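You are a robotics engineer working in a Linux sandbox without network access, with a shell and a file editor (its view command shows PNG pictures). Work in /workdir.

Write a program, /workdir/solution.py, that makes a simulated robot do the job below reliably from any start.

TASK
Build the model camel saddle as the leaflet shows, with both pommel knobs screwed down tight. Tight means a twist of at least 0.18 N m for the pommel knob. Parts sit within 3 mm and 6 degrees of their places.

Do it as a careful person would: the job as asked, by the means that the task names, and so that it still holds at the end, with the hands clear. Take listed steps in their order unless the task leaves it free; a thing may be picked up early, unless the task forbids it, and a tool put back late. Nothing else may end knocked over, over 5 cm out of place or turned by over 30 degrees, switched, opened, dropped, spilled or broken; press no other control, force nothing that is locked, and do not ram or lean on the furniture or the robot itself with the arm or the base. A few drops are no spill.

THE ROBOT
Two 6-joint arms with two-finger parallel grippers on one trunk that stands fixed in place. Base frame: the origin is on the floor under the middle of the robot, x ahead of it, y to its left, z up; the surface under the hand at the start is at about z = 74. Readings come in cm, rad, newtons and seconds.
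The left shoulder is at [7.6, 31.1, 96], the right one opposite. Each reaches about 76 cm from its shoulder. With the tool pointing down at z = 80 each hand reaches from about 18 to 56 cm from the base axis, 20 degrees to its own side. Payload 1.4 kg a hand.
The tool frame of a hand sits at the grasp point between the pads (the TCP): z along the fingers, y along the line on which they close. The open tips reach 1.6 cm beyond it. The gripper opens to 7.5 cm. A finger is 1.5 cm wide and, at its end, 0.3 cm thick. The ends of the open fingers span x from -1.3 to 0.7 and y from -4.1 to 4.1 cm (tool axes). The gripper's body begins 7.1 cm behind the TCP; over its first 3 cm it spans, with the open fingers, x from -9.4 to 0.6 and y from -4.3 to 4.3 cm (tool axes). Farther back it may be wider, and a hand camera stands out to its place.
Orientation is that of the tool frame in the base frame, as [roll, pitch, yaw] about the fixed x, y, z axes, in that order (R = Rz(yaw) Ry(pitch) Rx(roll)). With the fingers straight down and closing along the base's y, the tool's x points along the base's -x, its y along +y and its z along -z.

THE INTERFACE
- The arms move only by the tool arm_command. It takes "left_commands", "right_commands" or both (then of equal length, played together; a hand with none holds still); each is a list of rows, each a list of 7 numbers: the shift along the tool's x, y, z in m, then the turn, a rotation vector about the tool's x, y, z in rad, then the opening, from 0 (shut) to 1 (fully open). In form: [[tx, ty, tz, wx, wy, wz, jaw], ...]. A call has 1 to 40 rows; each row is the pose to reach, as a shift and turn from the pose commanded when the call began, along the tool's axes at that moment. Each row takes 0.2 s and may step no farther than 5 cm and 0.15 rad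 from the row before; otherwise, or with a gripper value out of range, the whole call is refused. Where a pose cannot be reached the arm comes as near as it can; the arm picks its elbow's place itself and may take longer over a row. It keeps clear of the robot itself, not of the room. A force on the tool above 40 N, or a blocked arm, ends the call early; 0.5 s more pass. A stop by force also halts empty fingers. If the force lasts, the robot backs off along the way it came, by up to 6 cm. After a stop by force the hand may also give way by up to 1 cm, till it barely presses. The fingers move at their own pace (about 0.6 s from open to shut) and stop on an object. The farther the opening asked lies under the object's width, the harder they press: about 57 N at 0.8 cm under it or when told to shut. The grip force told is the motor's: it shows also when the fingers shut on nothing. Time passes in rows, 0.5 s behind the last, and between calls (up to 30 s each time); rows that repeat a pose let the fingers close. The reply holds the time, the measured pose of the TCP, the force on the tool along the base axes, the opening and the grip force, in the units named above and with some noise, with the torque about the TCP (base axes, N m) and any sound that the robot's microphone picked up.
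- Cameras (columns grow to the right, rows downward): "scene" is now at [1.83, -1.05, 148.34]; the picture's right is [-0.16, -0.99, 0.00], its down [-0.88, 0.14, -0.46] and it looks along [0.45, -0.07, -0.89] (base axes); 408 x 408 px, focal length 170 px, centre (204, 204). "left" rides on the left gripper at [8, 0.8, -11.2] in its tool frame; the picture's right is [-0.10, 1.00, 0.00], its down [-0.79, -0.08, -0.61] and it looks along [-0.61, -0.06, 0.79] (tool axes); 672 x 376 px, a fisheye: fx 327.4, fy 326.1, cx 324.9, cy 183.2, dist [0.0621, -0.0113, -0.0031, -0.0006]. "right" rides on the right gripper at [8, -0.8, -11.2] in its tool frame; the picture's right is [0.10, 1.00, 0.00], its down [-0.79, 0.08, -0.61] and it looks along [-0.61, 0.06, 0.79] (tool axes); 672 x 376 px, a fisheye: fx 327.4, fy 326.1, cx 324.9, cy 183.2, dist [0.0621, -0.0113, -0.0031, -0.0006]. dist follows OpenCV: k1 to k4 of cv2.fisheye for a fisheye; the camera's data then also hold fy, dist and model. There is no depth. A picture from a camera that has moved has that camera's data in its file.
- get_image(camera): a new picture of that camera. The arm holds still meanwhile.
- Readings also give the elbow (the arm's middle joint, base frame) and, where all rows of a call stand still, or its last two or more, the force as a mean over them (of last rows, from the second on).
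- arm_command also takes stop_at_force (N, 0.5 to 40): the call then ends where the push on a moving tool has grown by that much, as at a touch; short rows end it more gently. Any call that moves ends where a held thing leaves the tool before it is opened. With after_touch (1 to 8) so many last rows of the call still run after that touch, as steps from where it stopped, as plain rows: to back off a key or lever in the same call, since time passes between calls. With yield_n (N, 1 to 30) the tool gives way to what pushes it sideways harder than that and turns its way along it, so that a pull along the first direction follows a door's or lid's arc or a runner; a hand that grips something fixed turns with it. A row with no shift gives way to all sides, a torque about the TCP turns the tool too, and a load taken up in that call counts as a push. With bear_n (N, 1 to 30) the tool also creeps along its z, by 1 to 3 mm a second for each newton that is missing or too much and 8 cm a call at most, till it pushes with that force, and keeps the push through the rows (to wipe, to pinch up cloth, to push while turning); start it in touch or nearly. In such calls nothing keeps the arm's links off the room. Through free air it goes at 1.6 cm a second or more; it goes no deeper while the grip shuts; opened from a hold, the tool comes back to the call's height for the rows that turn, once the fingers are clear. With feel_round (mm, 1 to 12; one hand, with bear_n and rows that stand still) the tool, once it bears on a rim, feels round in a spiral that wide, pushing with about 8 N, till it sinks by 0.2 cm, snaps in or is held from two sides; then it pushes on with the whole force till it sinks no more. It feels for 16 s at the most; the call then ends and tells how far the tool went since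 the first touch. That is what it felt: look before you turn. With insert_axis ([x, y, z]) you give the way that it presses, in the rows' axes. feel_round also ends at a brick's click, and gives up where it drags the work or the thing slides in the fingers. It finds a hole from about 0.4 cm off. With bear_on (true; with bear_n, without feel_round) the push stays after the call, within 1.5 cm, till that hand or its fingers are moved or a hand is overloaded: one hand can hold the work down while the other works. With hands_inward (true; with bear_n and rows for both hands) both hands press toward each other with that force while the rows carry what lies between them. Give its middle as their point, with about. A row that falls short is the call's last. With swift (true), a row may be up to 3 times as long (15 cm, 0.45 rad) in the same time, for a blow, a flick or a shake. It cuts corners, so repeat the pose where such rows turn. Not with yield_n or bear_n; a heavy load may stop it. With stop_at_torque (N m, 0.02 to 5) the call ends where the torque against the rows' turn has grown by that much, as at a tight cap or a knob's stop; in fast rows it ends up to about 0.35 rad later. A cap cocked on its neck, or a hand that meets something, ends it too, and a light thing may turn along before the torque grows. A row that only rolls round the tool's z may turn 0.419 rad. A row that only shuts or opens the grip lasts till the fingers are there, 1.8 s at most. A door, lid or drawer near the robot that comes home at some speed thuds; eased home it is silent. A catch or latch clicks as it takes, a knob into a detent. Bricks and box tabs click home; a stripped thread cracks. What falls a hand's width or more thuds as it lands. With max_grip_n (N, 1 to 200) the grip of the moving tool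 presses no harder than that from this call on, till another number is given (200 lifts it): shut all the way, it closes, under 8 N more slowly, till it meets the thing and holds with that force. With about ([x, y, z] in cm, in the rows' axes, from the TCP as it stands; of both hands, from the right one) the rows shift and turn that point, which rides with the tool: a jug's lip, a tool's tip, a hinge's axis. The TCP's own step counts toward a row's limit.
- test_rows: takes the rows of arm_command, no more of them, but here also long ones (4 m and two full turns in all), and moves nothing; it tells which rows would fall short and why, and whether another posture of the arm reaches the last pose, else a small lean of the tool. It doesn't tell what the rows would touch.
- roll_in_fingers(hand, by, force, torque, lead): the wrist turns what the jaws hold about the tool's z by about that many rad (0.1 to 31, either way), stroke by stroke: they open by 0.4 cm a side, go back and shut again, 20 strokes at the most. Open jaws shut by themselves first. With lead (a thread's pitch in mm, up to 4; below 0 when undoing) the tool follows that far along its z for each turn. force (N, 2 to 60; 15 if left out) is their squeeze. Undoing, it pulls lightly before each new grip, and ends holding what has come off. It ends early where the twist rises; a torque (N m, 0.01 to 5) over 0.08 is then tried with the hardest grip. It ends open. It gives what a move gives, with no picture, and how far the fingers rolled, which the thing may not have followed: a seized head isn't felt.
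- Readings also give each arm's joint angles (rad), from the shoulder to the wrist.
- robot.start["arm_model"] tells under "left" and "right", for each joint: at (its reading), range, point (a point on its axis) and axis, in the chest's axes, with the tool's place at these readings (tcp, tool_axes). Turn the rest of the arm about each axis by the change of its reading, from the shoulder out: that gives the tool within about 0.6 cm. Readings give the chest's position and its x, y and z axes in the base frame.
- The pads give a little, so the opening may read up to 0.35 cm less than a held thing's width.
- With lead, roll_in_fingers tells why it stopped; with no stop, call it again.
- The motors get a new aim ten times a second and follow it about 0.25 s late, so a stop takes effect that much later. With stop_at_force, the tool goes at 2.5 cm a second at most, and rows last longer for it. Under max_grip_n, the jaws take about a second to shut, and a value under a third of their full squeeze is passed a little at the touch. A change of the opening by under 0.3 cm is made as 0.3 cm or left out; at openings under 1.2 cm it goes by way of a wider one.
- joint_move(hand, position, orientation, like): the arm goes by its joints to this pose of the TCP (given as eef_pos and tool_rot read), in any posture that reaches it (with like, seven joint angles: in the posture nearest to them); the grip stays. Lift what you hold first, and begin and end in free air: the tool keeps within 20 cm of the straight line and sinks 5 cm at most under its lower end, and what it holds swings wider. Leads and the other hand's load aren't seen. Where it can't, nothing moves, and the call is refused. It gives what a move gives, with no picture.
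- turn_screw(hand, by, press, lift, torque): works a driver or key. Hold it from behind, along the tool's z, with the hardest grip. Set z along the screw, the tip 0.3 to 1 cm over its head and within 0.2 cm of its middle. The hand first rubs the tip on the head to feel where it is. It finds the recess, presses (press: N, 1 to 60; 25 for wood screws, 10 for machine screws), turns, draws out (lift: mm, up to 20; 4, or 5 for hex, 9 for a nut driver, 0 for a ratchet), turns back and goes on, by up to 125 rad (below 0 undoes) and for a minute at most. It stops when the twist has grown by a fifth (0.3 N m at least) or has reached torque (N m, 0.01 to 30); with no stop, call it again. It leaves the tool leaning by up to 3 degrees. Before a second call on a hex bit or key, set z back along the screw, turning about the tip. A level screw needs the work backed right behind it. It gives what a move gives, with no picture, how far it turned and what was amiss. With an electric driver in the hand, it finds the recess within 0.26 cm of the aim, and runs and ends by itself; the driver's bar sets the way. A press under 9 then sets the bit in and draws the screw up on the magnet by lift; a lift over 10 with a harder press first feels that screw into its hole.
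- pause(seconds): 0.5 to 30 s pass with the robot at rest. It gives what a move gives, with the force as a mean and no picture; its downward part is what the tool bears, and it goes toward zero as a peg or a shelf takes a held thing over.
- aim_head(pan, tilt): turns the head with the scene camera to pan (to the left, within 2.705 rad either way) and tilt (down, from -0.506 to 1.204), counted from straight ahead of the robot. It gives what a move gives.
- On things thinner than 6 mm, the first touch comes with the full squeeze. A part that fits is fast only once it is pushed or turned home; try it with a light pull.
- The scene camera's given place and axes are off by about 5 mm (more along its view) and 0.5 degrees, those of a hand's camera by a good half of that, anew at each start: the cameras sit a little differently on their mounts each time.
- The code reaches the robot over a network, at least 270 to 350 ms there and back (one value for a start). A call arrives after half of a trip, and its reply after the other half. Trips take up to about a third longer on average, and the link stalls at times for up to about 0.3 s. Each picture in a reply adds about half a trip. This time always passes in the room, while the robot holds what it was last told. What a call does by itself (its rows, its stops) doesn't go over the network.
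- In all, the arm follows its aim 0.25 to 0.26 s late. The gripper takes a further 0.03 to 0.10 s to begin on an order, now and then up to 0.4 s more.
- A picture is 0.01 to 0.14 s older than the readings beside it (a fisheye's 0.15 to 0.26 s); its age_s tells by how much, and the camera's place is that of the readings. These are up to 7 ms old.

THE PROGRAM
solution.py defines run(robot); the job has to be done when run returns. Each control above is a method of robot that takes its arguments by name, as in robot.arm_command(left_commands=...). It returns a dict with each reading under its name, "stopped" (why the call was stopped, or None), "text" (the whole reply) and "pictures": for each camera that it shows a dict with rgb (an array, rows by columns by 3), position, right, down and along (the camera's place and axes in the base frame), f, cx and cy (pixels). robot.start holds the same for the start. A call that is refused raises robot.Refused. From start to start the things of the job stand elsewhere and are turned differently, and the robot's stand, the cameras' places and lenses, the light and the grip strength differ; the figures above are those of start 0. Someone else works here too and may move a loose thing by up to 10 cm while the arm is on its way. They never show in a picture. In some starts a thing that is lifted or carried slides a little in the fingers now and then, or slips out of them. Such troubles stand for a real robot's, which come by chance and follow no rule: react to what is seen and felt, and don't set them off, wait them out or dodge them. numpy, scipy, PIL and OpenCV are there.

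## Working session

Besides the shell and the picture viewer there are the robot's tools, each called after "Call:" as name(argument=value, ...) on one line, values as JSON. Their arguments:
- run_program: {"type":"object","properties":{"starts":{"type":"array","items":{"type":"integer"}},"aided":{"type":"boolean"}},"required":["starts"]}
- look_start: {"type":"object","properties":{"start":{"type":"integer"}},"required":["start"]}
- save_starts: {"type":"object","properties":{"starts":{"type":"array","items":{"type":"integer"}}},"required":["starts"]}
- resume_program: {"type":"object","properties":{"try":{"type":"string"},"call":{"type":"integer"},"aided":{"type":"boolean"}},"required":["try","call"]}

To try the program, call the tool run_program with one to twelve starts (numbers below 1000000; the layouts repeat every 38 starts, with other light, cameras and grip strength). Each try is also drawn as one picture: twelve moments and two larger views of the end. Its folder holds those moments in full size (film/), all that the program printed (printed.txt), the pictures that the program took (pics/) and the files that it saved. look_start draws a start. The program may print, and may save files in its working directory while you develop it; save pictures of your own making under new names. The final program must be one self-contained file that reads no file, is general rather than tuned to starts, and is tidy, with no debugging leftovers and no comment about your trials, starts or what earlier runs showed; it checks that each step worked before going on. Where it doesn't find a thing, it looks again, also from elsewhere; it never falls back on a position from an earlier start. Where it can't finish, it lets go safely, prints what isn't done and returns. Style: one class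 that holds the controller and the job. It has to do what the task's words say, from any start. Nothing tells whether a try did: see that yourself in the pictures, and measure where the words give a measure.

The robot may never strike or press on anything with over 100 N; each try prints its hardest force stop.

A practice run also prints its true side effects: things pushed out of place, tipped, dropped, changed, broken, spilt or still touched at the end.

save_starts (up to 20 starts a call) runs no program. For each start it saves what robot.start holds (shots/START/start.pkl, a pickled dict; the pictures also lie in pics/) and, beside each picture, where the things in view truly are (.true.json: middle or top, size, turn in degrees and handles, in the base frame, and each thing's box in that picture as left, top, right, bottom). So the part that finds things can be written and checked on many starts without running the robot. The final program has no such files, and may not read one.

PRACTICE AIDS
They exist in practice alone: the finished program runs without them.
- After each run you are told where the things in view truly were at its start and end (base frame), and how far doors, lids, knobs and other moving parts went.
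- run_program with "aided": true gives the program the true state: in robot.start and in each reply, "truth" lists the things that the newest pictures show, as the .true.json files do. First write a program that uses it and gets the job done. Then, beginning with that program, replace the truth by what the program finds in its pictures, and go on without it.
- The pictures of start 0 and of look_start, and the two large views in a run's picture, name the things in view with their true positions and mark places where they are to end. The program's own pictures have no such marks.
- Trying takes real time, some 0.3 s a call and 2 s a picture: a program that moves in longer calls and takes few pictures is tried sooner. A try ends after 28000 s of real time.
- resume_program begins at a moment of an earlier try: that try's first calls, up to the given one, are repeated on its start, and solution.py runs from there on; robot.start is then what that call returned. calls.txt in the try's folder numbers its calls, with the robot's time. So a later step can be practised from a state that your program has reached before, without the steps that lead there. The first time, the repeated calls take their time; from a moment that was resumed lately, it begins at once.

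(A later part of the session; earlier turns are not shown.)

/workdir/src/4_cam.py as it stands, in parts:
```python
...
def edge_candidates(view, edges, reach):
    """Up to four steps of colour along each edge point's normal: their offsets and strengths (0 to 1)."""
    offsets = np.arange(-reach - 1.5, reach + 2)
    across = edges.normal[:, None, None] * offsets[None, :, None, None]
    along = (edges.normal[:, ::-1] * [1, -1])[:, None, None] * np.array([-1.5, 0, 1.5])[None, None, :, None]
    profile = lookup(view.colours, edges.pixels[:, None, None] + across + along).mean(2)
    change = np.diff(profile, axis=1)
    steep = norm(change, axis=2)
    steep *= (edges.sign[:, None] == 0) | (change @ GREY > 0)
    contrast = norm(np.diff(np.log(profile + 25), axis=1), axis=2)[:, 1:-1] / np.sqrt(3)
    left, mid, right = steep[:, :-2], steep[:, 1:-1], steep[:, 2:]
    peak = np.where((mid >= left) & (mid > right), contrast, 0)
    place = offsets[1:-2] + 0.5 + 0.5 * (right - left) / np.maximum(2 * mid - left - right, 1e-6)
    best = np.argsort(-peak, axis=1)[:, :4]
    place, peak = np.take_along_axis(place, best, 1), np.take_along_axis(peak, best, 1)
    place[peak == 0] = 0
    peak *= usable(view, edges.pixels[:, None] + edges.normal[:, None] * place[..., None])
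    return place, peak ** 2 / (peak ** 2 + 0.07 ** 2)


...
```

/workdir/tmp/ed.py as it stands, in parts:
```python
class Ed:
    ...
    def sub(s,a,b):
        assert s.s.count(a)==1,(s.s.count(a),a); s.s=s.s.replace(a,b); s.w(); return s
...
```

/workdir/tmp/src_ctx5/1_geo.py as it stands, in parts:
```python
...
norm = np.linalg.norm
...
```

```bash
cd /workdir && cat tmp/devjob.py tmp/v2.py tmp/replay.py tmp/rep.sh tmp/rstat.py tmp/build.py tmp/ed.py; ls; ls runs 2>/dev/null | tail
```

```text
import pickle, time, traceback
np.set_printoptions(precision=2, suppress=True, linewidth=200)
NAMES = {'saddle frame': FRAME, 'arch rack': ARCH_RACK, 'lattice rack': LATTICE_RACK, 'saddle seat': SEAT, 'pommel collar': COLLAR,
         'pommel knob': KNOB, 'side lattice': LATTICE, 'saddle arch': ARCH, 'leaflet': LEAFLET}
def truthT(t): return pose([t['centre'][0], t['centre'][1], t['foot_top_z'][0]], rz(rad(t['yaw'])))
def six(T): return untwist(T) * [1, 1, 1, 57.3, 57.3, 57.3]
NOTES = open('notes.txt' if 'KIND_DEV' not in globals() else '/dev/null', 'w')
class Tap:
    def __init__(s, robot): s.r = robot; s.n = 0; s.start = robot.start; s.Refused = robot.Refused; s.last = robot.start; s.truth = robot.start.get('truth', [])
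    def __getattr__(s, name):
        def f(**kw):
            r = getattr(s.r, name)(**kw); s.n += 1; s.last = r
            if r.get('truth'): s.truth = r['truth']
            return r
        return f
class Dev(SaddleBuilder):
    def __init__(s, robot):
        s.log = []; s.depth = 0; R = Tap(robot)
        if 'left' not in R.start.get('pictures', {}) or 'right' not in R.start['pictures']:
            R.start = dict(R.pause(seconds=1)); R.start['pictures'] = {}; R.start['truth'] = []
            for c in ('left', 'right', 'scene'):
                r = R.get_image(camera=c); R.start['pictures'].update(r['pictures']); R.start['truth'] += r.get('truth') or []
        super().__init__(R)
    def p(s, *a): print(f'[{s.robot.n}]', *a, file=NOTES, flush=True)
    def snap(s):
        return dict(arms=[dict(vars(a), load=None if a.load is None else s.things.index(a.load)) for a in s.arms],
                    things=[dict(vars(t), tag=None, found=None, kind=t.kind.name, base=None if t.base is None else s.things.index(t.base)) for t in s.things])
    def send(s, arm, path, *a, **o):
        r = super().send(arm, path, *a, **o); poses = [tool_of(arm.side, path[-1])]
        odd = {k: v for k, v in r.items() if v and not k.startswith(('left_', 'right_', 'chest', 'head', 'time', 'text', 'truth', 'pictures')) and 'allow' not in k}
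        s.log.append(dict(n=s.robot.n, what='send', arm=arm.name, goal=poses[-1], read=arm.read, aim=arm.aim, touch=bool(a and a[0] or o.get('touch')), last=path[-1] - path[max(len(path) - 6, 0)], force=r[arm.name + '_contact_force']))
        if VERBOSE > 2 or odd and not o.get("stop_at_torque"): s.p('  send', arm.name, len(poses), 'miss', six(pose(-poses[-1][:3, 3]) @ arm.read @ pose(R=poses[-1][:3, :3].T)), 'F', r[arm.name + '_contact_force'], 'w', arm.width, odd or '')
        return r
    def picture(s, camera):
        v = super().picture(camera)
        s.log.append(dict(n=s.robot.n, what='pic', cam=camera, truth=s.robot.last.get('truth'), **s.snap())); return v
    def match(s, view, things, search=0.):
        top = not s.depth; s.depth += 1; C = view.T; T0 = [t.T for t in things]; t0 = time.process_time()
        try: super().match(view, things, search)
        finally: s.depth -= 1
        if top:
            s.log.append(dict(n=s.robot.n, what='match', cam=view.T, **s.snap()))
            if VERBOSE > 1 or any(t.seen is False for t in things):
                s.p('  match', view.arm.name[0], 'cam', six(inv(C) @ view.T).round(1), ' '.join(f"{t.kind.name.replace(' ', '')[-7:]}{'' if t.seen else '!!'}:{t.found.share:.2f}/{t.found.worst:.2f}n{t.found.amount:.0f}d{norm((t.T - T)[:3, 3]):.1f}" for t, T in zip(things, T0) if t.seen is not None), f'{time.process_time() - t0:.1f}s')
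    def held_error(s, a):
        """true place of the load less the believed one, in the load's axes, gauge taken from the nearest big thing"""
        s.bodies(); tr = s.robot.last.get('truth') or []; L = a.load
        c = [t for t in tr if NAMES.get(t['name']) is L.kind]
        ref = [(norm((o.T - L.T)[:2, 3]), o.T @ inv(min(truthT(t) @ o.kind.turns, key=lambda A: gap(A, o.T)[1]))) for o in s.standing() if not o.kind.round
               for t in tr if NAMES.get(t['name']) is o.kind and norm((truthT(t) - o.T)[:3, 3]) < 2]
        if not c: return ''
        G = min(ref, key=lambda r: r[0])[1] if ref else np.eye(4)
        t = min(c, key=lambda t: norm((truthT(t) - L.T)[:3, 3])); C = L.kind.form.hull.middle
        return f"true-believed {apply(inv(L.T) @ G, t['centre']) - C} yaw {wrap(t['yaw'] - np.degrees(heading(inv(G) @ L.T)), 180) * (not L.kind.round):.1f} tilt {t['tilt']}/{np.degrees(np.arccos(min(L.T[2, 2], 1))):.1f}"
    def measure_hold(s, view):
        a = view.arm; H = a.hold; K = a.taken
        try: super().measure_hold(view)
        finally:
            f = s.last_fit
            if VERBOSE > 1 or norm((a.hold - H)[:3, 3]) > .25 or K is not a.taken: s.p('  hold' + '*' * (K is not a.taken), a.load.kind.name, f'{f.share:.2f} {f.worst:.2f} n{f.amount:.0f} c{f.cost:.0f}', six(inv(K) @ a.hold), s.held_error(a))
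            s.log.append(dict(n=s.robot.n, what='hold', cam=view.T, **s.snap()))
    def come_down(s, arm, thing, goal, heights, *a):
        n = s.robot.n; super().come_down(arm, thing, goal, heights, *a); G = raised(goal(), heights[-1]); T = s.tool(arm)
        s.log.append(dict(n=s.robot.n, what='down', more=(s.robot.n - n) // 2 - len(heights), err=s.held_error(arm) if arm.load else ''))
        if VERBOSE > 1 or (s.robot.n - n) // 2 - len(heights) > 2: s.p(' down', (s.robot.n - n) // 2 - len(heights), 'more; miss', T[:3, 3] - G[:3, 3], six(T @ inv(G))[3:], s.held_error(arm) if arm.load else '')
    def pick(s, plan, slot=None, errand=None):
        arm, thing, take = plan.arm, plan.thing, plan.take
        s.p('PICK', arm.name[0], thing.kind.name, thing.T[:2, 3].round(), 'at', take[:2, 3].round(1), 'pitch', round(np.degrees(np.arccos(-take[2, 2]))), 'yaw', round(np.degrees(heading(take @ pose(R=DOWN)))), f'cost {plan.cost:.1f}')
        super().pick(plan, slot, errand)
        if VERBOSE > 1: s.p(' picked w', arm.width, 'error', six(s.error_at(arm, arm.read)))
    def spot(s, view, thing, radius):
        was = thing.lost; T = thing.T; super().spot(view, thing, radius)
        if thing.T is not T:
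            c = [norm((truthT(t) - thing.T)[:3, 3]) for t in s.robot.truth if NAMES.get(t['name']) is thing.kind]
            if VERBOSE > 1 or was < 99 or c and min(c) > 2: s.p('found', thing.kind.name, thing.T[:2, 3].round(1), view.arm and view.arm.name, 'moved', round(min(norm((T - thing.T)[:3, 3]), 99), 1), 'err', c and round(min(c), 1))
    def calibrate(s, arm):
        M = arm.mount
        try: super().calibrate(arm)
        finally: s.p('calib', arm.name[0], six(inv(M) @ arm.mount)[:3], 'err', six(s.error_at(arm, arm.read)).round(1))
    def thread_holds(s, arm, post):
        r = super().thread_holds(arm, post); a, b, rise = s.last_fit
        s.p(f'  pull {r} stayed {a.share:.2f} lifted {b.share:.2f} n{a.amount:.0f} rise {rise:.2f}', [round(t['foot_top_z'][0] - TABLE, 1) for t in s.robot.truth if t['name'] in ('saddle arch', 'pommel knob')]); return r
    def survey(s):
        super().survey(); s.p('surveyed')
    def check_seat(s, view, thing):
        T = thing.T
        try: super().check_seat(view, thing)
        finally:
            f = s.last_fit; s.log.append(dict(n=s.robot.n, what='seat', kind=thing.kind.name, share=f.share, dz=(f.poses[0] - T)[2, 3]))
            if VERBOSE > 1 or f.share < .45 or abs((f.poses[0] - T)[2, 3]) > .2: s.p(f'  seat {f.share:.2f} dz {(f.poses[0] - T)[2, 3]:.2f}')
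    def attempt(s, action, *a):
        def g(*a):
            try: action(*a)
            except Exception as x:
                s.p('TROUBLE', " < ".join(f"{f.name}:{f.lineno}" for f in traceback.extract_tb(x.__traceback__)[::-1][:9] if f.name not in ('g', 'work')).replace('SaddleBuilder', '')); raise
        if action == s.retreat: return super().attempt(action, *a)
        return super().attempt(g, *a)
    def stroke(s, arm, start, axis, idle, careful):
        r = super().stroke(arm, start, axis, idle, careful)
        if VERBOSE > 1 or r[1] > .08: s.p('  stroke', np.array(r), 'idle', np.array([np.median(idle), np.std(idle[:60]), len(idle)]), 'lag', np.degrees(joints_of(arm.side, arm.aim) - s.joints(arm))[5].round(1))
        return r
    def set_down(s, arm, target):
        s.p('SET DOWN', target[:3, 3], round(np.degrees(heading(target)))); super().set_down(arm, target)
    def insert(s, arm, base, local):
        n = len([e for e in s.log if e['what'] == 'down']); k = arm.load.kind
        super().insert(arm, base, local); D = [e for e in s.log if e['what'] == 'down'][n:]
        if k is not KNOB and len(D) > 1: s.p('INSERT tries', len(D), D[0]['err'])
    def show(s):
        tr = s.robot.truth; fr = [t for t in tr if t['name'] == 'saddle frame']
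        if fr:
            B = inv(truthT(fr[0])); o = ''
            for t in tr:
                q = apply(B, [*t['centre'][:2], t['foot_top_z'][0]])
                if abs(q[0]) < 12 and abs(q[1]) < 8 and t is not fr[0]: o += f" {t['name'].split()[1]}{q} y{wrap(t['yaw'] - fr[0]['yaw'], 180):.0f} t{t['tilt']}"
            s.p(' truth frame', fr[0]['centre'][:2], fr[0]['yaw'], o)
    def build(s):
        try: super().build()
        except Exception as x: s.p("FAILED", repr(x), " < ".join(f"{f.name}:{f.lineno}" for f in traceback.extract_tb(x.__traceback__)[::-1][:7]))
        finally: s.show(); pickle.dump(s.log, open('log.pkl', 'wb'))
def run(robot): Dev(robot).build()
VERBOSE = 1
VERBOSE = 2
exec(open('/workdir/tmp/dev.py').read())
import copy
START=pickle.load(open('/workdir/shots/0/start.pkl','rb'))
class Fake:
    class Refused(Exception): pass
    start=START
class Re(SaddleBuilder):
    def picture(s,c): return viewof(s.file)
def restore(e,table):
    s=Re(Fake());s.file=e['file'];s.table=table
    s.things=[Record(**dict(t,tag=object(),kind=KIND[t['kind']])) for t in e['things']]
    for t in s.things: t.base=None if t.base is None else s.things[t.base]
    for a,d in zip(s.arms,e['arms']):
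        vars(a).update(d);a.load=None if a.load is None else s.things[a.load]
    s.frame=next(t for t in s.things if t.kind is FRAME)
    return s,s.arms[e['cam']=='right']
def table_of(P):
    e=[p for p in P if p['cam']=='scene'][0];v=viewof(e['file'])
    v.blind=hidden_by_robot(v,[(s,np.array([1.2*s,0,1.7,1.2,0,0])) for s in (1,-1)]);return find_table(v)
def cases(folders,every=1):
    for d in folders:
        L,P=pics(d);tab=table_of(P);M={e['n'] for e in L if e['what']=='match'}
        for e in [e for e in P if e['n'] in M and e['cam']!='scene'][::every]: yield d,e,tab,L
def target(s,arm):
    tool=s.tool(arm)[:3,3]
    return min(s.standing(),key=lambda t:min(norm(apply(p.T,p.kind.form.cloud)-tool,axis=1).min() for p in s.group(t)))
def main(folders,out,every):
    R=[];rng=np.random.default_rng(0)
    for d,e,tab,L in cases(folders,every):
        for neg in (0,1):
            s,arm=restore(e,tab)
            if not s.standing(): continue
            t=target(s,arm);T0=t.T;v=s.hand_view(arm);C=v.T;t0=time.time()
            near=norm((t.T-s.tool(arm))[:2,3])<12
            if neg:
                if not near or t.kind is FRAME and len(s.group(t))>1: continue
                s.shift(t,pose(rz(rng.uniform(0,7))@[rng.uniform(4,9),0,0])@t.T@pose(R=rz(rng.normal(0,.2))))
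            s.match(v,s.standing(),*ARGS)
            if t.seen is False: t.doubt=1.;s.match(v,[t],*ARGS)
            R.append(dict(d=d,n=e['n'],neg=neg,near=near,kind=t.kind.name+str(len(s.group(t))),seen=t.seen,share=t.found.share,worst=t.found.worst,amount=t.found.amount,
                          moved=norm((t.T-T0)[:3,3]),cam=six(inv(C)@v.T),time=time.time()-t0,others=[(o.kind.name,o.found.share,o.found.worst,o.seen) for o in s.standing() if o is not t and o.seen is not None]))
    pickle.dump(R,open(out,'wb'))
ARGS=(2.5,) if 'search' in SaddleBuilder.match.__code__.co_varnames[:5] else ()
if __name__=='__main__':
    F=sorted(glob.glob('runs/'+sys.argv[1]));main(F,sys.argv[2],int(sys.argv[3]))
export OMP_NUM_THREADS=1 OPENBLAS_NUM_THREADS=1
python3 tmp/replay.py "${2:-023_start[045]}" tmp/r1.pkl ${1:-4} & python3 tmp/replay.py "${3:-023_start[236]}" tmp/r2.pkl ${1:-4}; wait; python3 tmp/rstat.py tmp/r1.pkl tmp/r2.pkl
import pickle,sys,numpy as np
np.set_printoptions(precision=2,suppress=True,linewidth=200)
R=[r for f in sys.argv[1:] for r in pickle.load(open(f,'rb'))]
for k in sorted({r['kind'] for r in R}):
    P=[r for r in R if r['kind']==k and not r['neg'] and r['near'] and r['seen'] is not None];N=[r for r in R if r['kind']==k and r['neg'] and r['seen'] is not None and not(r['seen'] and r['moved']<1)]
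    q=lambda A,key,p:np.percentile([r[key] for r in A],p) if A else '-'
    print(f'{k:14s} pos {len(P)} miss {sum(not r["seen"] for r in P)} share',q(P,'share',[0,10,50]),'worst',q(P,'worst',[0,10,50]),f'| neg {len(N)} false {sum(r["seen"] for r in N)}',q(N,'share',[50,90,100]),q(N,'worst',[50,90,100]))
O=[o for r in R if not r['neg'] for o in r['others']];print('others',len(O),'unseen',sum(not o[3] for o in O),np.percentile([o[1] for o in O],[5,25,50]),'time',np.mean([r['time'] for r in R if not r['neg']]))
print('low:',[(r['d'][7:8]+r['d'][-1],r['n'],r['kind'],round(float(r['share']),2),round(float(r['worst']),2)) for r in sorted([r for r in R if not r['neg'] and r['seen'] is not None],key=lambda r:r['share']+r['worst'])[:10]])
print('high neg:',[(r['d'][7:8]+r['d'][-1],r['n'],r['kind'],round(float(r['share']),2),round(float(r['worst']),2),int(r['amount'])) for r in sorted([r for r in R if r['neg'] and r['seen'] is not None and not(r['seen'] and r['moved']<1)],key=lambda r:-r['share']-r['worst'])[:6]])
import sys,glob
parts=[open(f).read().rstrip('\n') for f in sorted(glob.glob('/workdir/src/[1-7]_*.py'))]+[open(f'/workdir/tmp/{a}.py').read() for a in sys.argv[1:]]
open('/workdir/solution.py','w').write('\n\n\n'.join(parts)+'\n')
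compile(open('/workdir/solution.py').read(),'s','exec')
class Ed:
    def __init__(s,f): s.f='/workdir/'+f; s.s=open(s.f).read()
    def sub(s,a,b):
        assert s.s.count(a)==1,(s.s.count(a),a); s.s=s.s.replace(a,b); s.w(); return s
    def cut(s,a,b,new):
        i=s.s.index(a); j=s.s.index(b,i+1) if b else len(s.s); s.s=s.s[:i]+new+s.s[j:]; s.w(); return s
    def w(s): open(s.f,'w').write(s.s)
old
pics
runs
shots
solution.py
src
start0
tmp
022_start0
022_start1
023_start0
023_start2
023_start3
023_start4
023_start5
023_start6
025_start0
026_start0
```

```bash
cd /workdir && cp -r src tmp/src_ctx6 && python3 tmp/build.py && cat tmp/dev.py | head -90 && cat tmp/sim.py && time bash tmp/rep.sh 4
```

```text
import pickle,sys,time,json
from PIL import Image
import glob
for f in sorted(glob.glob('/workdir/src/[1-7]_*.py')): exec(compile(open(f).read(),f,'exec'))
sys.path.insert(0,'/workdir/tmp')
from sheet import sheet
np.set_printoptions(precision=2,suppress=True,linewidth=200)
def load(run):
    import glob
    return pickle.load(open(glob.glob(f'/workdir/runs/{run}*')[0]+'/log.pkl','rb'))
def overlay(view,bodies,scale=2,crop=None,others=(),pad=20):
    im=cv2.resize(view.rgb,None,fx=scale,fy=scale,interpolation=cv2.INTER_CUBIC);allp=[]
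    for i,(f,T) in enumerate(bodies):
        e=visible_edges(view,f,T,[b for j,b in enumerate(bodies) if j!=i]+list(others),most=5000)
        for p,s in zip(e.pixels,e.sign):
            q=(p+.5)*scale-.5
            cv2.circle(im,(int(q[0]*16),int(q[1]*16)),14,(0,255,0) if s else (0,200,255),-1,cv2.LINE_AA,4)
        allp.append(e.pixels)
    im=Image.fromarray(im)
    if crop:
        a=np.vstack(allp)
        if len(a):
            c=(a.min(0)+a.max(0))/2*scale; im=im.crop((int(c[0]-crop[0]/2),int(c[1]-crop[1]/2),int(c[0]-crop[0]/2)+crop[0],int(c[1]-crop[1]/2)+crop[1]))
    return im.rotate(180) if view.bend is not None else im
def truthT(t): return pose([t['centre'][0],t['centre'][1],t['foot_top_z'][0]],rz(rad(t['yaw'])))
def toolT(rd,h): return pose(rd[h+'_eef_pos'],Rotation.from_euler('xyz',rd[h+'_tool_rot']).as_matrix())
def zoom(view,u0,v0,w,h,scale):
    # crop of the raw (unrotated) picture with a pixel grid
    im=cv2.resize(view.rgb[v0:v0+h,u0:u0+w],None,fx=scale,fy=scale,interpolation=cv2.INTER_CUBIC)
    im=(255*(im/255.)**.7).astype(np.uint8)
    for u in range((u0//20+1)*20,u0+w,20):
        x=int((u-u0+.5)*scale);cv2.line(im,(x,0),(x,8),(0,255,255));cv2.putText(im,str(u),(x-12,20),0,.4,(0,255,255))
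        for v in range((v0//20+1)*20,v0+h,20): cv2.circle(im,(x,int((v-v0+.5)*scale)),1,(0,255,255),-1)
    for v in range((v0//20+1)*20,v0+h,20):
        y=int((v-v0+.5)*scale);cv2.line(im,(0,y),(8,y),(0,255,255));cv2.putText(im,str(v),(10,y+4),0,.4,(0,255,255))
    return Image.fromarray(im)
def crude_blind(v,h):
    pts=np.array([[0,0],[560,0],[572,90],[520,170],[442,242],[428,242],[436,80],[356,80],[356,50],[278,50],[278,226],[260,228],[148,86],[215,30],[215,0]])
    if h=='left': pts=np.array([[150,0],[117,86],[150,150],[257,244],[270,244],[256,92],[345,84],[345,46],[422,46],[424,230],[438,230],[558,88],[490,20],[490,0]])
    else: pts=pts[1:]
    m=np.zeros((376,672),np.uint8);cv2.fillPoly(m,[np.int32([671,375]-pts)],1)
    v.blind=cv2.dilate(m,np.ones((7,7),np.uint8))>0
def rectify(v,T,xs,ys,ppc=40):
    # picture on the plane z=0 of T
    X,Y=np.meshgrid(np.arange(xs[0],xs[1],1/ppc),np.arange(ys[1],ys[0],-1/ppc))
    px=project(v,apply(inv(v.T)@T,np.dstack([X,Y,0*X]))).astype(np.float32)
    im=cv2.remap(v.rgb,px,None,cv2.INTER_CUBIC);im=(255*(im/255.)**.65).astype(np.uint8)
    for x in range(int(np.ceil(xs[0])),int(xs[1])+1):
        cv2.putText(im,str(x),(int((x-xs[0])*ppc)-4,12),0,.4,(0,255,255))
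        for y in range(int(np.ceil(ys[0])),int(ys[1])+1): cv2.circle(im,(int((x-xs[0])*ppc),int((ys[1]-y)*ppc)),1,(0,255,255),-1)
    for y in range(int(np.ceil(ys[0])),int(ys[1])+1): cv2.putText(im,str(y),(2,int((ys[1]-y)*ppc)+4),0,.4,(0,255,255))
    return Image.fromarray(im)
KIND_DEV=1
exec(open('/workdir/tmp/devjob.py').read())
KIND={k.name:k for k in NAMES.values()}
def pics(folder):
    """picture log entries with views (stated camera pose)"""
    L=pickle.load(open(folder+'/log.pkl','rb'));P=[e for e in L if e['what']=='pic']
    files=[f for f in sorted(glob.glob(folder+'/pics/*.png'),key=lambda f:int(f.split('/')[-1].split('_')[0])) if not f.split('/')[-1].startswith('000')]
    assert len(files)>=len(P),(len(files),len(P))
    for e,f in zip(P,files[len(files)-len(P):]): e['file']=f;assert e['cam'] in f
    return L,P
def viewof(f):
    return make_view({**json.load(open(f[:-3]+'json')),'rgb':np.array(Image.open(f).convert('RGB'))})
def alltruth(P):
    out=[]
    for e in P:
        for t in e['truth'] or []:
            if t['name'] in NAMES and not any(o['name']==t['name'] and norm(np.subtract(o['centre'],t['centre']))<1 for o in out): out.append(t)
    return out
def state_at(L,n,what=None):
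    return [e for e in L if e['n']==n and 'things' in e and (what is None or e['what']==what)][-1]
def shot(folder,n,scale=1.5,raw=False,gamma=.7,box=None):
    """overlay of the believed state after the picture of call n"""
    L,P=CACHE.setdefault(folder,None) or CACHE.__setitem__(folder,pics(folder)) or CACHE[folder]
    e=[p for p in P if p['n']<=n][-1];v=viewof(e['file']);s=state_at(L,e['n'])
    if e['cam']!='scene':
        A=s['arms'][e['cam']=='right'];v.T=s['cam'] if not isinstance(s['cam'],str) else v.T;v.blind=hidden_by_hand(v,A['mount'],A['width'])
    v.rgb=(255*(v.rgb/255.)**gamma).astype(np.uint8)
    im=overlay(v,[] if raw else [(KIND[t['kind']].form,t['T']) for t in s['things']],scale)
    return im.crop([int(b*scale) for b in box]) if box else im
CACHE={}
exec(open('/workdir/tmp/dev.py').read())
import io,contextlib,traceback
LAY=pickle.load(open('/workdir/tmp/layouts.pkl','rb'))
START=pickle.load(open('/workdir/shots/0/start.pkl','rb'))
class Fake:
    class Refused(Exception): pass
    start=START
    def pause(s,**k): return None
class Sim(SaddleBuilder):
    def __init__(s,n,seed=0,push=None):
        super().__init__(Fake()); L=LAY[n]; s.out=[]; s.rng=np.random.default_rng(seed+100*n); s.push=push; s.views_n=[]
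        lf=L['leaflet'] if L['leaflet'] is not None else pose([74,-2,TABLE],rz(rad(-90)))
        T={k:list(v) for k,v in L['T'].items()}; T['leaflet']=[lf]
        if len(T['collar'])<2: T['collar'].append(pose([35,42,TABLE]))
        for t in s.things:
            if not t.base: s.shift(t,T[t.kind.name].pop()); t.lost=0.
        top=np.vstack([apply(lf,[[x,y,0] for x in (-52,52) for y in (-52,11)])]+[apply(t.T,ring(5,0)) for t in s.things if not t.base and t.kind is not LEAFLET])
        s.table=solid(np.vstack([top-99*UP,top+99*UP]))
        for a in s.arms:
            a.read=a.aim=tool_of(a.side,PARKED*[a.side,1,1,1,1,1]); a.calibrated=True
            a.errors=ERROR_SIGMA*s.rng.normal(size=len(ERROR_SIGMA))*(seed>0); a.errors[-6:]=0
    def note(s,r): return super().note(r) if r else r
    def send(s,arm,path,touch=False):
        q=np.array(path)
        if np.minimum(q-LOWEST,HIGHEST-q).min()<-.03: s.out.append('LIMIT%.2f'%np.minimum(q-LOWEST,HIGHEST-q).min())
        arm.read=arm.aim=tool_of(arm.side,path[-1])
    def set_jaw(s,arm,width): arm.jaw=float(np.clip(width/7.5,0,1)); arm.width=width
    def shut_on(s,arm,sort): arm.jaw=0; arm.width=sort.width
    def hand_view(s,arm):
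        v=Record(**vars(arm.lens)); v.T=s.tool(arm)@arm.mount; v.arm=arm; v.blind=None; return v
    def match(s,view,things,search=0):
        for t in things: t.seen=None
    def look(s,arm,thing,search=0):
        v=s.hand_view(arm); v.seen=True
        for t in s.standing(): t.seen=None
        return v
    def come_down(s,arm,thing,goal,heights,*a):
        s.glide(arm,raised(goal(),heights[-1])); v=s.hand_view(arm); v.blind=hidden_by_hand(v,arm.mount,arm.width); G=s.group(s.root(thing))
        n=sum(visible_edges(v,p.kind.form,p.T,s.bodies([p])).weight.sum() for p in G)
        if n<(16 if s.root(thing).kind.round else 80): s.out.append(f'VIEW{n:.0f}')
    def measure_hold(s,v): pass
    def check_seat(s,v,t): pass
    def screw(s,arm,knob,take):
        s.out[-1]+=f's{s.widest_sweep(arm,knob.T@take)[1]:.1f}'; knob.tight=True; s.set_jaw(arm,5.7); s.move(arm,raised(s.tool(arm),PICK_RISE))
    def pick(s,plan,slot=None,errand=None):
        p=-np.degrees(np.arcsin(plan.hold[2,0]));ln=np.degrees(gap(plan.take,plan.hold)[1])
        s.out.append(f"{'' if errand is None else '>'}{plan.thing.kind.name.split()[-1][0].upper()}{plan.arm.name[0]}{round(p)}{f'~{ln:.0f}' if ln>1 else ''}"+(f"({errand[0,3]:.0f},{errand[1,3]:.0f},{np.degrees(heading(errand))%180:.0f})" if errand is not None else '')+(f'c{plan.cost:.1f}' if plan.cost>2.5 else ''))
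        super().pick(plan,slot,errand)
    def approach(s,arm,thing,goal):
        if s.push and s.push(s,s.root(thing),arm):
            s.push=None; t=s.root(thing); cloud=s.cloud(s.group(t)+s.carried(arm))
            for _ in range(200):
                T=pose(rz(s.rng.uniform(0,7))@[9,0,0])@t.T@pose(R=rz(s.rng.normal(0,.2)))
                if depth_in(t.kind.form.hull,apply(inv(T),cloud)).max()<-1.5 and depth_in(s.table,apply(T,t.kind.form.hull.corners)).min()>0: break
            s.shift(t,T); s.out.append(f'[push {t.kind.name.split()[-1]} {T[0,3]:.0f},{T[1,3]:.0f}]'); raise RuntimeError('pushed')
        return super().approach(arm,thing,goal)
    def attempt(s,action,*a):
        if action==s.retreat: return super().attempt(action,*a)
        def g(*a):
            try: action(*a)
            except RuntimeError as x:
                if str(x)!='pushed': s.out.append('!'+str(x)[:34].replace(' ','_')+'@'+'<'.join(f.name for f in traceback.extract_tb(x.__traceback__)[::-1][1:3]))
                if s.troubles>=2 and str(x)!='pushed': s.troubles=99
                raise
        return super().attempt(g,*a)
def trial(n,seed=0,push=None):
    s=Sim(n,seed,push); t0=time.time()
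    with contextlib.redirect_stdout(io.StringIO()): s.build()
    o=[x for i,x in enumerate(s.out) if x[0]!='!' or x not in s.out[:i]]
    print(f"{n:2d} {'FAIL' if s.undone() else 'ok'} {time.time()-t0:.0f}s",' '.join(o),flush=True); return s
if __name__=='__main__':
    for n in eval(sys.argv[1]): trial(n,int(sys.argv[2]) if len(sys.argv)>2 else 0)
arch rack2     pos 6 miss 0 share [0.65 0.67 0.7 ] worst [0.59 0.62 0.69] | neg 6 false 0 [0.11 0.15 0.17] [0.07 0.12 0.12]
arch rack3     pos 9 miss 0 share [0.71 0.71 0.76] worst [0.68 0.68 0.72] | neg 9 false 0 [0.16 0.43 0.45] [0.14 0.31 0.34]
collar1        pos 9 miss 0 share [0.54 0.54 0.59] worst [0.41 0.44 0.5 ] | neg 9 false 0 [0.02 0.14 0.26] [0.02 0.06 0.16]
frame1         pos 31 miss 0 share [0.74 0.76 0.81] worst [0.67 0.71 0.78] | neg 31 false 0 [0.16 0.51 0.59] [0.09 0.17 0.28]
frame10        pos 6 miss 0 share [0.68 0.7  0.71] worst [0.67 0.68 0.7 ] | neg 0 false 0 - -
frame2         pos 17 miss 0 share [0.61 0.61 0.64] worst [0.48 0.52 0.57] | neg 0 false 0 - -
frame3         pos 12 miss 0 share [0.62 0.64 0.71] worst [0.61 0.61 0.69] | neg 0 false 0 - -
frame4         pos 8 miss 0 share [0.69 0.69 0.75] worst [0.58 0.6  0.71] | neg 0 false 0 - -
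frame5         pos 11 miss 0 share [0.57 0.57 0.69] worst [0.41 0.42 0.62] | neg 0 false 0 - -
frame6         pos 6 miss 0 share [0.66 0.68 0.71] worst [0.61 0.63 0.68] | neg 0 false 0 - -
frame7         pos 5 miss 0 share [0.61 0.62 0.64] worst [0.56 0.58 0.62] | neg 0 false 0 - -
frame8         pos 2 miss 0 share [0.7  0.71 0.74] worst [0.65 0.66 0.71] | neg 0 false 0 - -
frame9         pos 9 miss 0 share [0.72 0.72 0.74] worst [0.7  0.71 0.73] | neg 0 false 0 - -
knob1          pos 21 miss 3 share [0.42 0.44 0.66] worst [0.37 0.39 0.61] | neg 20 false 0 [0.1  0.23 0.29] [0.05 0.19 0.24]
lattice rack1  pos 0 miss 0 share - worst - | neg 0 false 0 - -
lattice rack2  pos 15 miss 2 share [0.47 0.47 0.63] worst [0.35 0.38 0.59] | neg 15 false 0 [0.13 0.36 0.49] [0.11 0.18 0.24]
lattice rack3  pos 11 miss 0 share [0.62 0.67 0.69] worst [0.58 0.62 0.67] | neg 11 false 0 [0.2  0.5  0.55] [0.11 0.15 0.23]
seat1          pos 11 miss 0 share [0.5  0.61 0.66] worst [0.39 0.51 0.57] | neg 11 false 0 [0.17 0.27 0.32] [0.09 0.21 0.23]
others 521 unseen 11 [0.61 0.74 0.81] time 0.18720103930501106
low: [('32', 692, 'knob1', 0.42, 0.37), ('32', 502, 'knob1', 0.44, 0.38), ('34', 241, 'lattice rack2', 0.47, 0.36), ('34', 312, 'lattice rack2', 0.48, 0.35), ('32', 528, 'knob1', 0.43, 0.41), ('34', 223, 'lattice rack2', 0.47, 0.4), ('34', 206, 'lattice rack2', 0.48, 0.4), ('34', 187, 'lattice rack2', 0.48, 0.41), ('32', 281, 'seat1', 0.5, 0.39), ('32', 451, 'knob1', 0.5, 0.39)]
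high neg: [('35', 72, 'frame1', 0.53, 0.28, 214), ('34', 79, 'frame1', 0.59, 0.21, 340), ('36', 72, 'lattice rack3', 0.55, 0.23, 278), ('36', 158, 'arch rack3', 0.41, 0.34, 280), ('32', 158, 'arch rack3', 0.45, 0.3, 231), ('35', 90, 'lattice rack2', 0.49, 0.24, 160)]
real	1m13.153s
user	2m6.014s
sys	0m1.392s
```

```bash
cd /workdir && python3 - <<'E'
exec(open('tmp/ed.py').read())
c=Ed('src/4_cam.py')
c.sub("""    contrast = norm(np.diff(np.log(profile + 25), axis=1), axis=2)[:, 1:-1] / np.sqrt(3)
""","""    levels = np.log(profile + 25)
    contrast = norm(levels[:, 3:] - levels[:, :-3], axis=2) / np.sqrt(3)
""").sub("peak ** 2 + 0.07 ** 2","peak ** 2 + 0.12 ** 2")
E
python3 tmp/build.py; bash tmp/rep.sh 4
```

```text
arch rack2     pos 6 miss 0 share [0.69 0.7  0.75] worst [0.64 0.65 0.75] | neg 6 false 0 [0.13 0.17 0.18] [0.08 0.13 0.13]
arch rack3     pos 9 miss 0 share [0.73 0.73 0.8 ] worst [0.69 0.69 0.76] | neg 9 false 0 [0.17 0.47 0.48] [0.15 0.34 0.39]
collar1        pos 9 miss 0 share [0.57 0.59 0.65] worst [0.45 0.52 0.56] | neg 9 false 0 [0.04 0.15 0.27] [0.01 0.07 0.17]
frame1         pos 31 miss 0 share [0.75 0.78 0.83] worst [0.68 0.72 0.8 ] | neg 31 false 0 [0.21 0.52 0.61] [0.09 0.18 0.3 ]
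frame10        pos 6 miss 0 share [0.71 0.72 0.74] worst [0.69 0.71 0.72] | neg 0 false 0 - -
frame2         pos 17 miss 0 share [0.62 0.64 0.66] worst [0.5  0.53 0.58] | neg 0 false 0 - -
frame3         pos 12 miss 0 share [0.67 0.69 0.73] worst [0.65 0.66 0.71] | neg 0 false 0 - -
frame4         pos 8 miss 0 share [0.74 0.75 0.78] worst [0.65 0.66 0.73] | neg 0 false 0 - -
frame5         pos 11 miss 0 share [0.62 0.62 0.72] worst [0.46 0.47 0.67] | neg 0 false 0 - -
frame6         pos 6 miss 0 share [0.7  0.72 0.74] worst [0.66 0.68 0.71] | neg 0 false 0 - -
frame7         pos 5 miss 0 share [0.65 0.66 0.68] worst [0.6  0.61 0.65] | neg 0 false 0 - -
frame8         pos 2 miss 0 share [0.72 0.72 0.76] worst [0.67 0.68 0.73] | neg 0 false 0 - -
frame9         pos 9 miss 0 share [0.75 0.75 0.75] worst [0.72 0.73 0.74] | neg 0 false 0 - -
knob1          pos 21 miss 0 share [0.51 0.53 0.71] worst [0.4  0.47 0.66] | neg 20 false 0 [0.12 0.23 0.27] [0.08 0.19 0.25]
lattice rack1  pos 0 miss 0 share - worst - | neg 0 false 0 - -
lattice rack2  pos 15 miss 0 share [0.49 0.5  0.66] worst [0.38 0.4  0.61] | neg 15 false 0 [0.14 0.38 0.51] [0.12 0.22 0.25]
lattice rack3  pos 11 miss 0 share [0.66 0.71 0.71] worst [0.62 0.66 0.7 ] | neg 11 false 0 [0.16 0.54 0.58] [0.13 0.14 0.24]
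seat1          pos 11 miss 0 share [0.5  0.52 0.67] worst [0.38 0.4  0.59] | neg 11 false 0 [0.19 0.27 0.34] [0.12 0.24 0.26]
others 521 unseen 8 [0.64 0.76 0.83] time 0.17354236181499888
low: [('34', 241, 'lattice rack2', 0.49, 0.38), ('32', 289, 'seat1', 0.5, 0.38), ('34', 206, 'lattice rack2', 0.49, 0.4), ('34', 312, 'lattice rack2', 0.51, 0.39), ('34', 187, 'lattice rack2', 0.5, 0.42), ('34', 223, 'lattice rack2', 0.5, 0.42), ('32', 281, 'seat1', 0.52, 0.4), ('32', 451, 'knob1', 0.53, 0.4), ('32', 692, 'knob1', 0.51, 0.45), ('32', 528, 'knob1', 0.51, 0.48)]
high neg: [('34', 79, 'frame1', 0.61, 0.25, 337), ('35', 72, 'frame1', 0.55, 0.3, 221), ('36', 158, 'arch rack3', 0.45, 0.39, 279), ('36', 72, 'lattice rack3', 0.58, 0.24, 278), ('32', 158, 'arch rack3', 0.48, 0.32, 231), ('30', 160, 'arch rack3', 0.47, 0.33, 84)]
```

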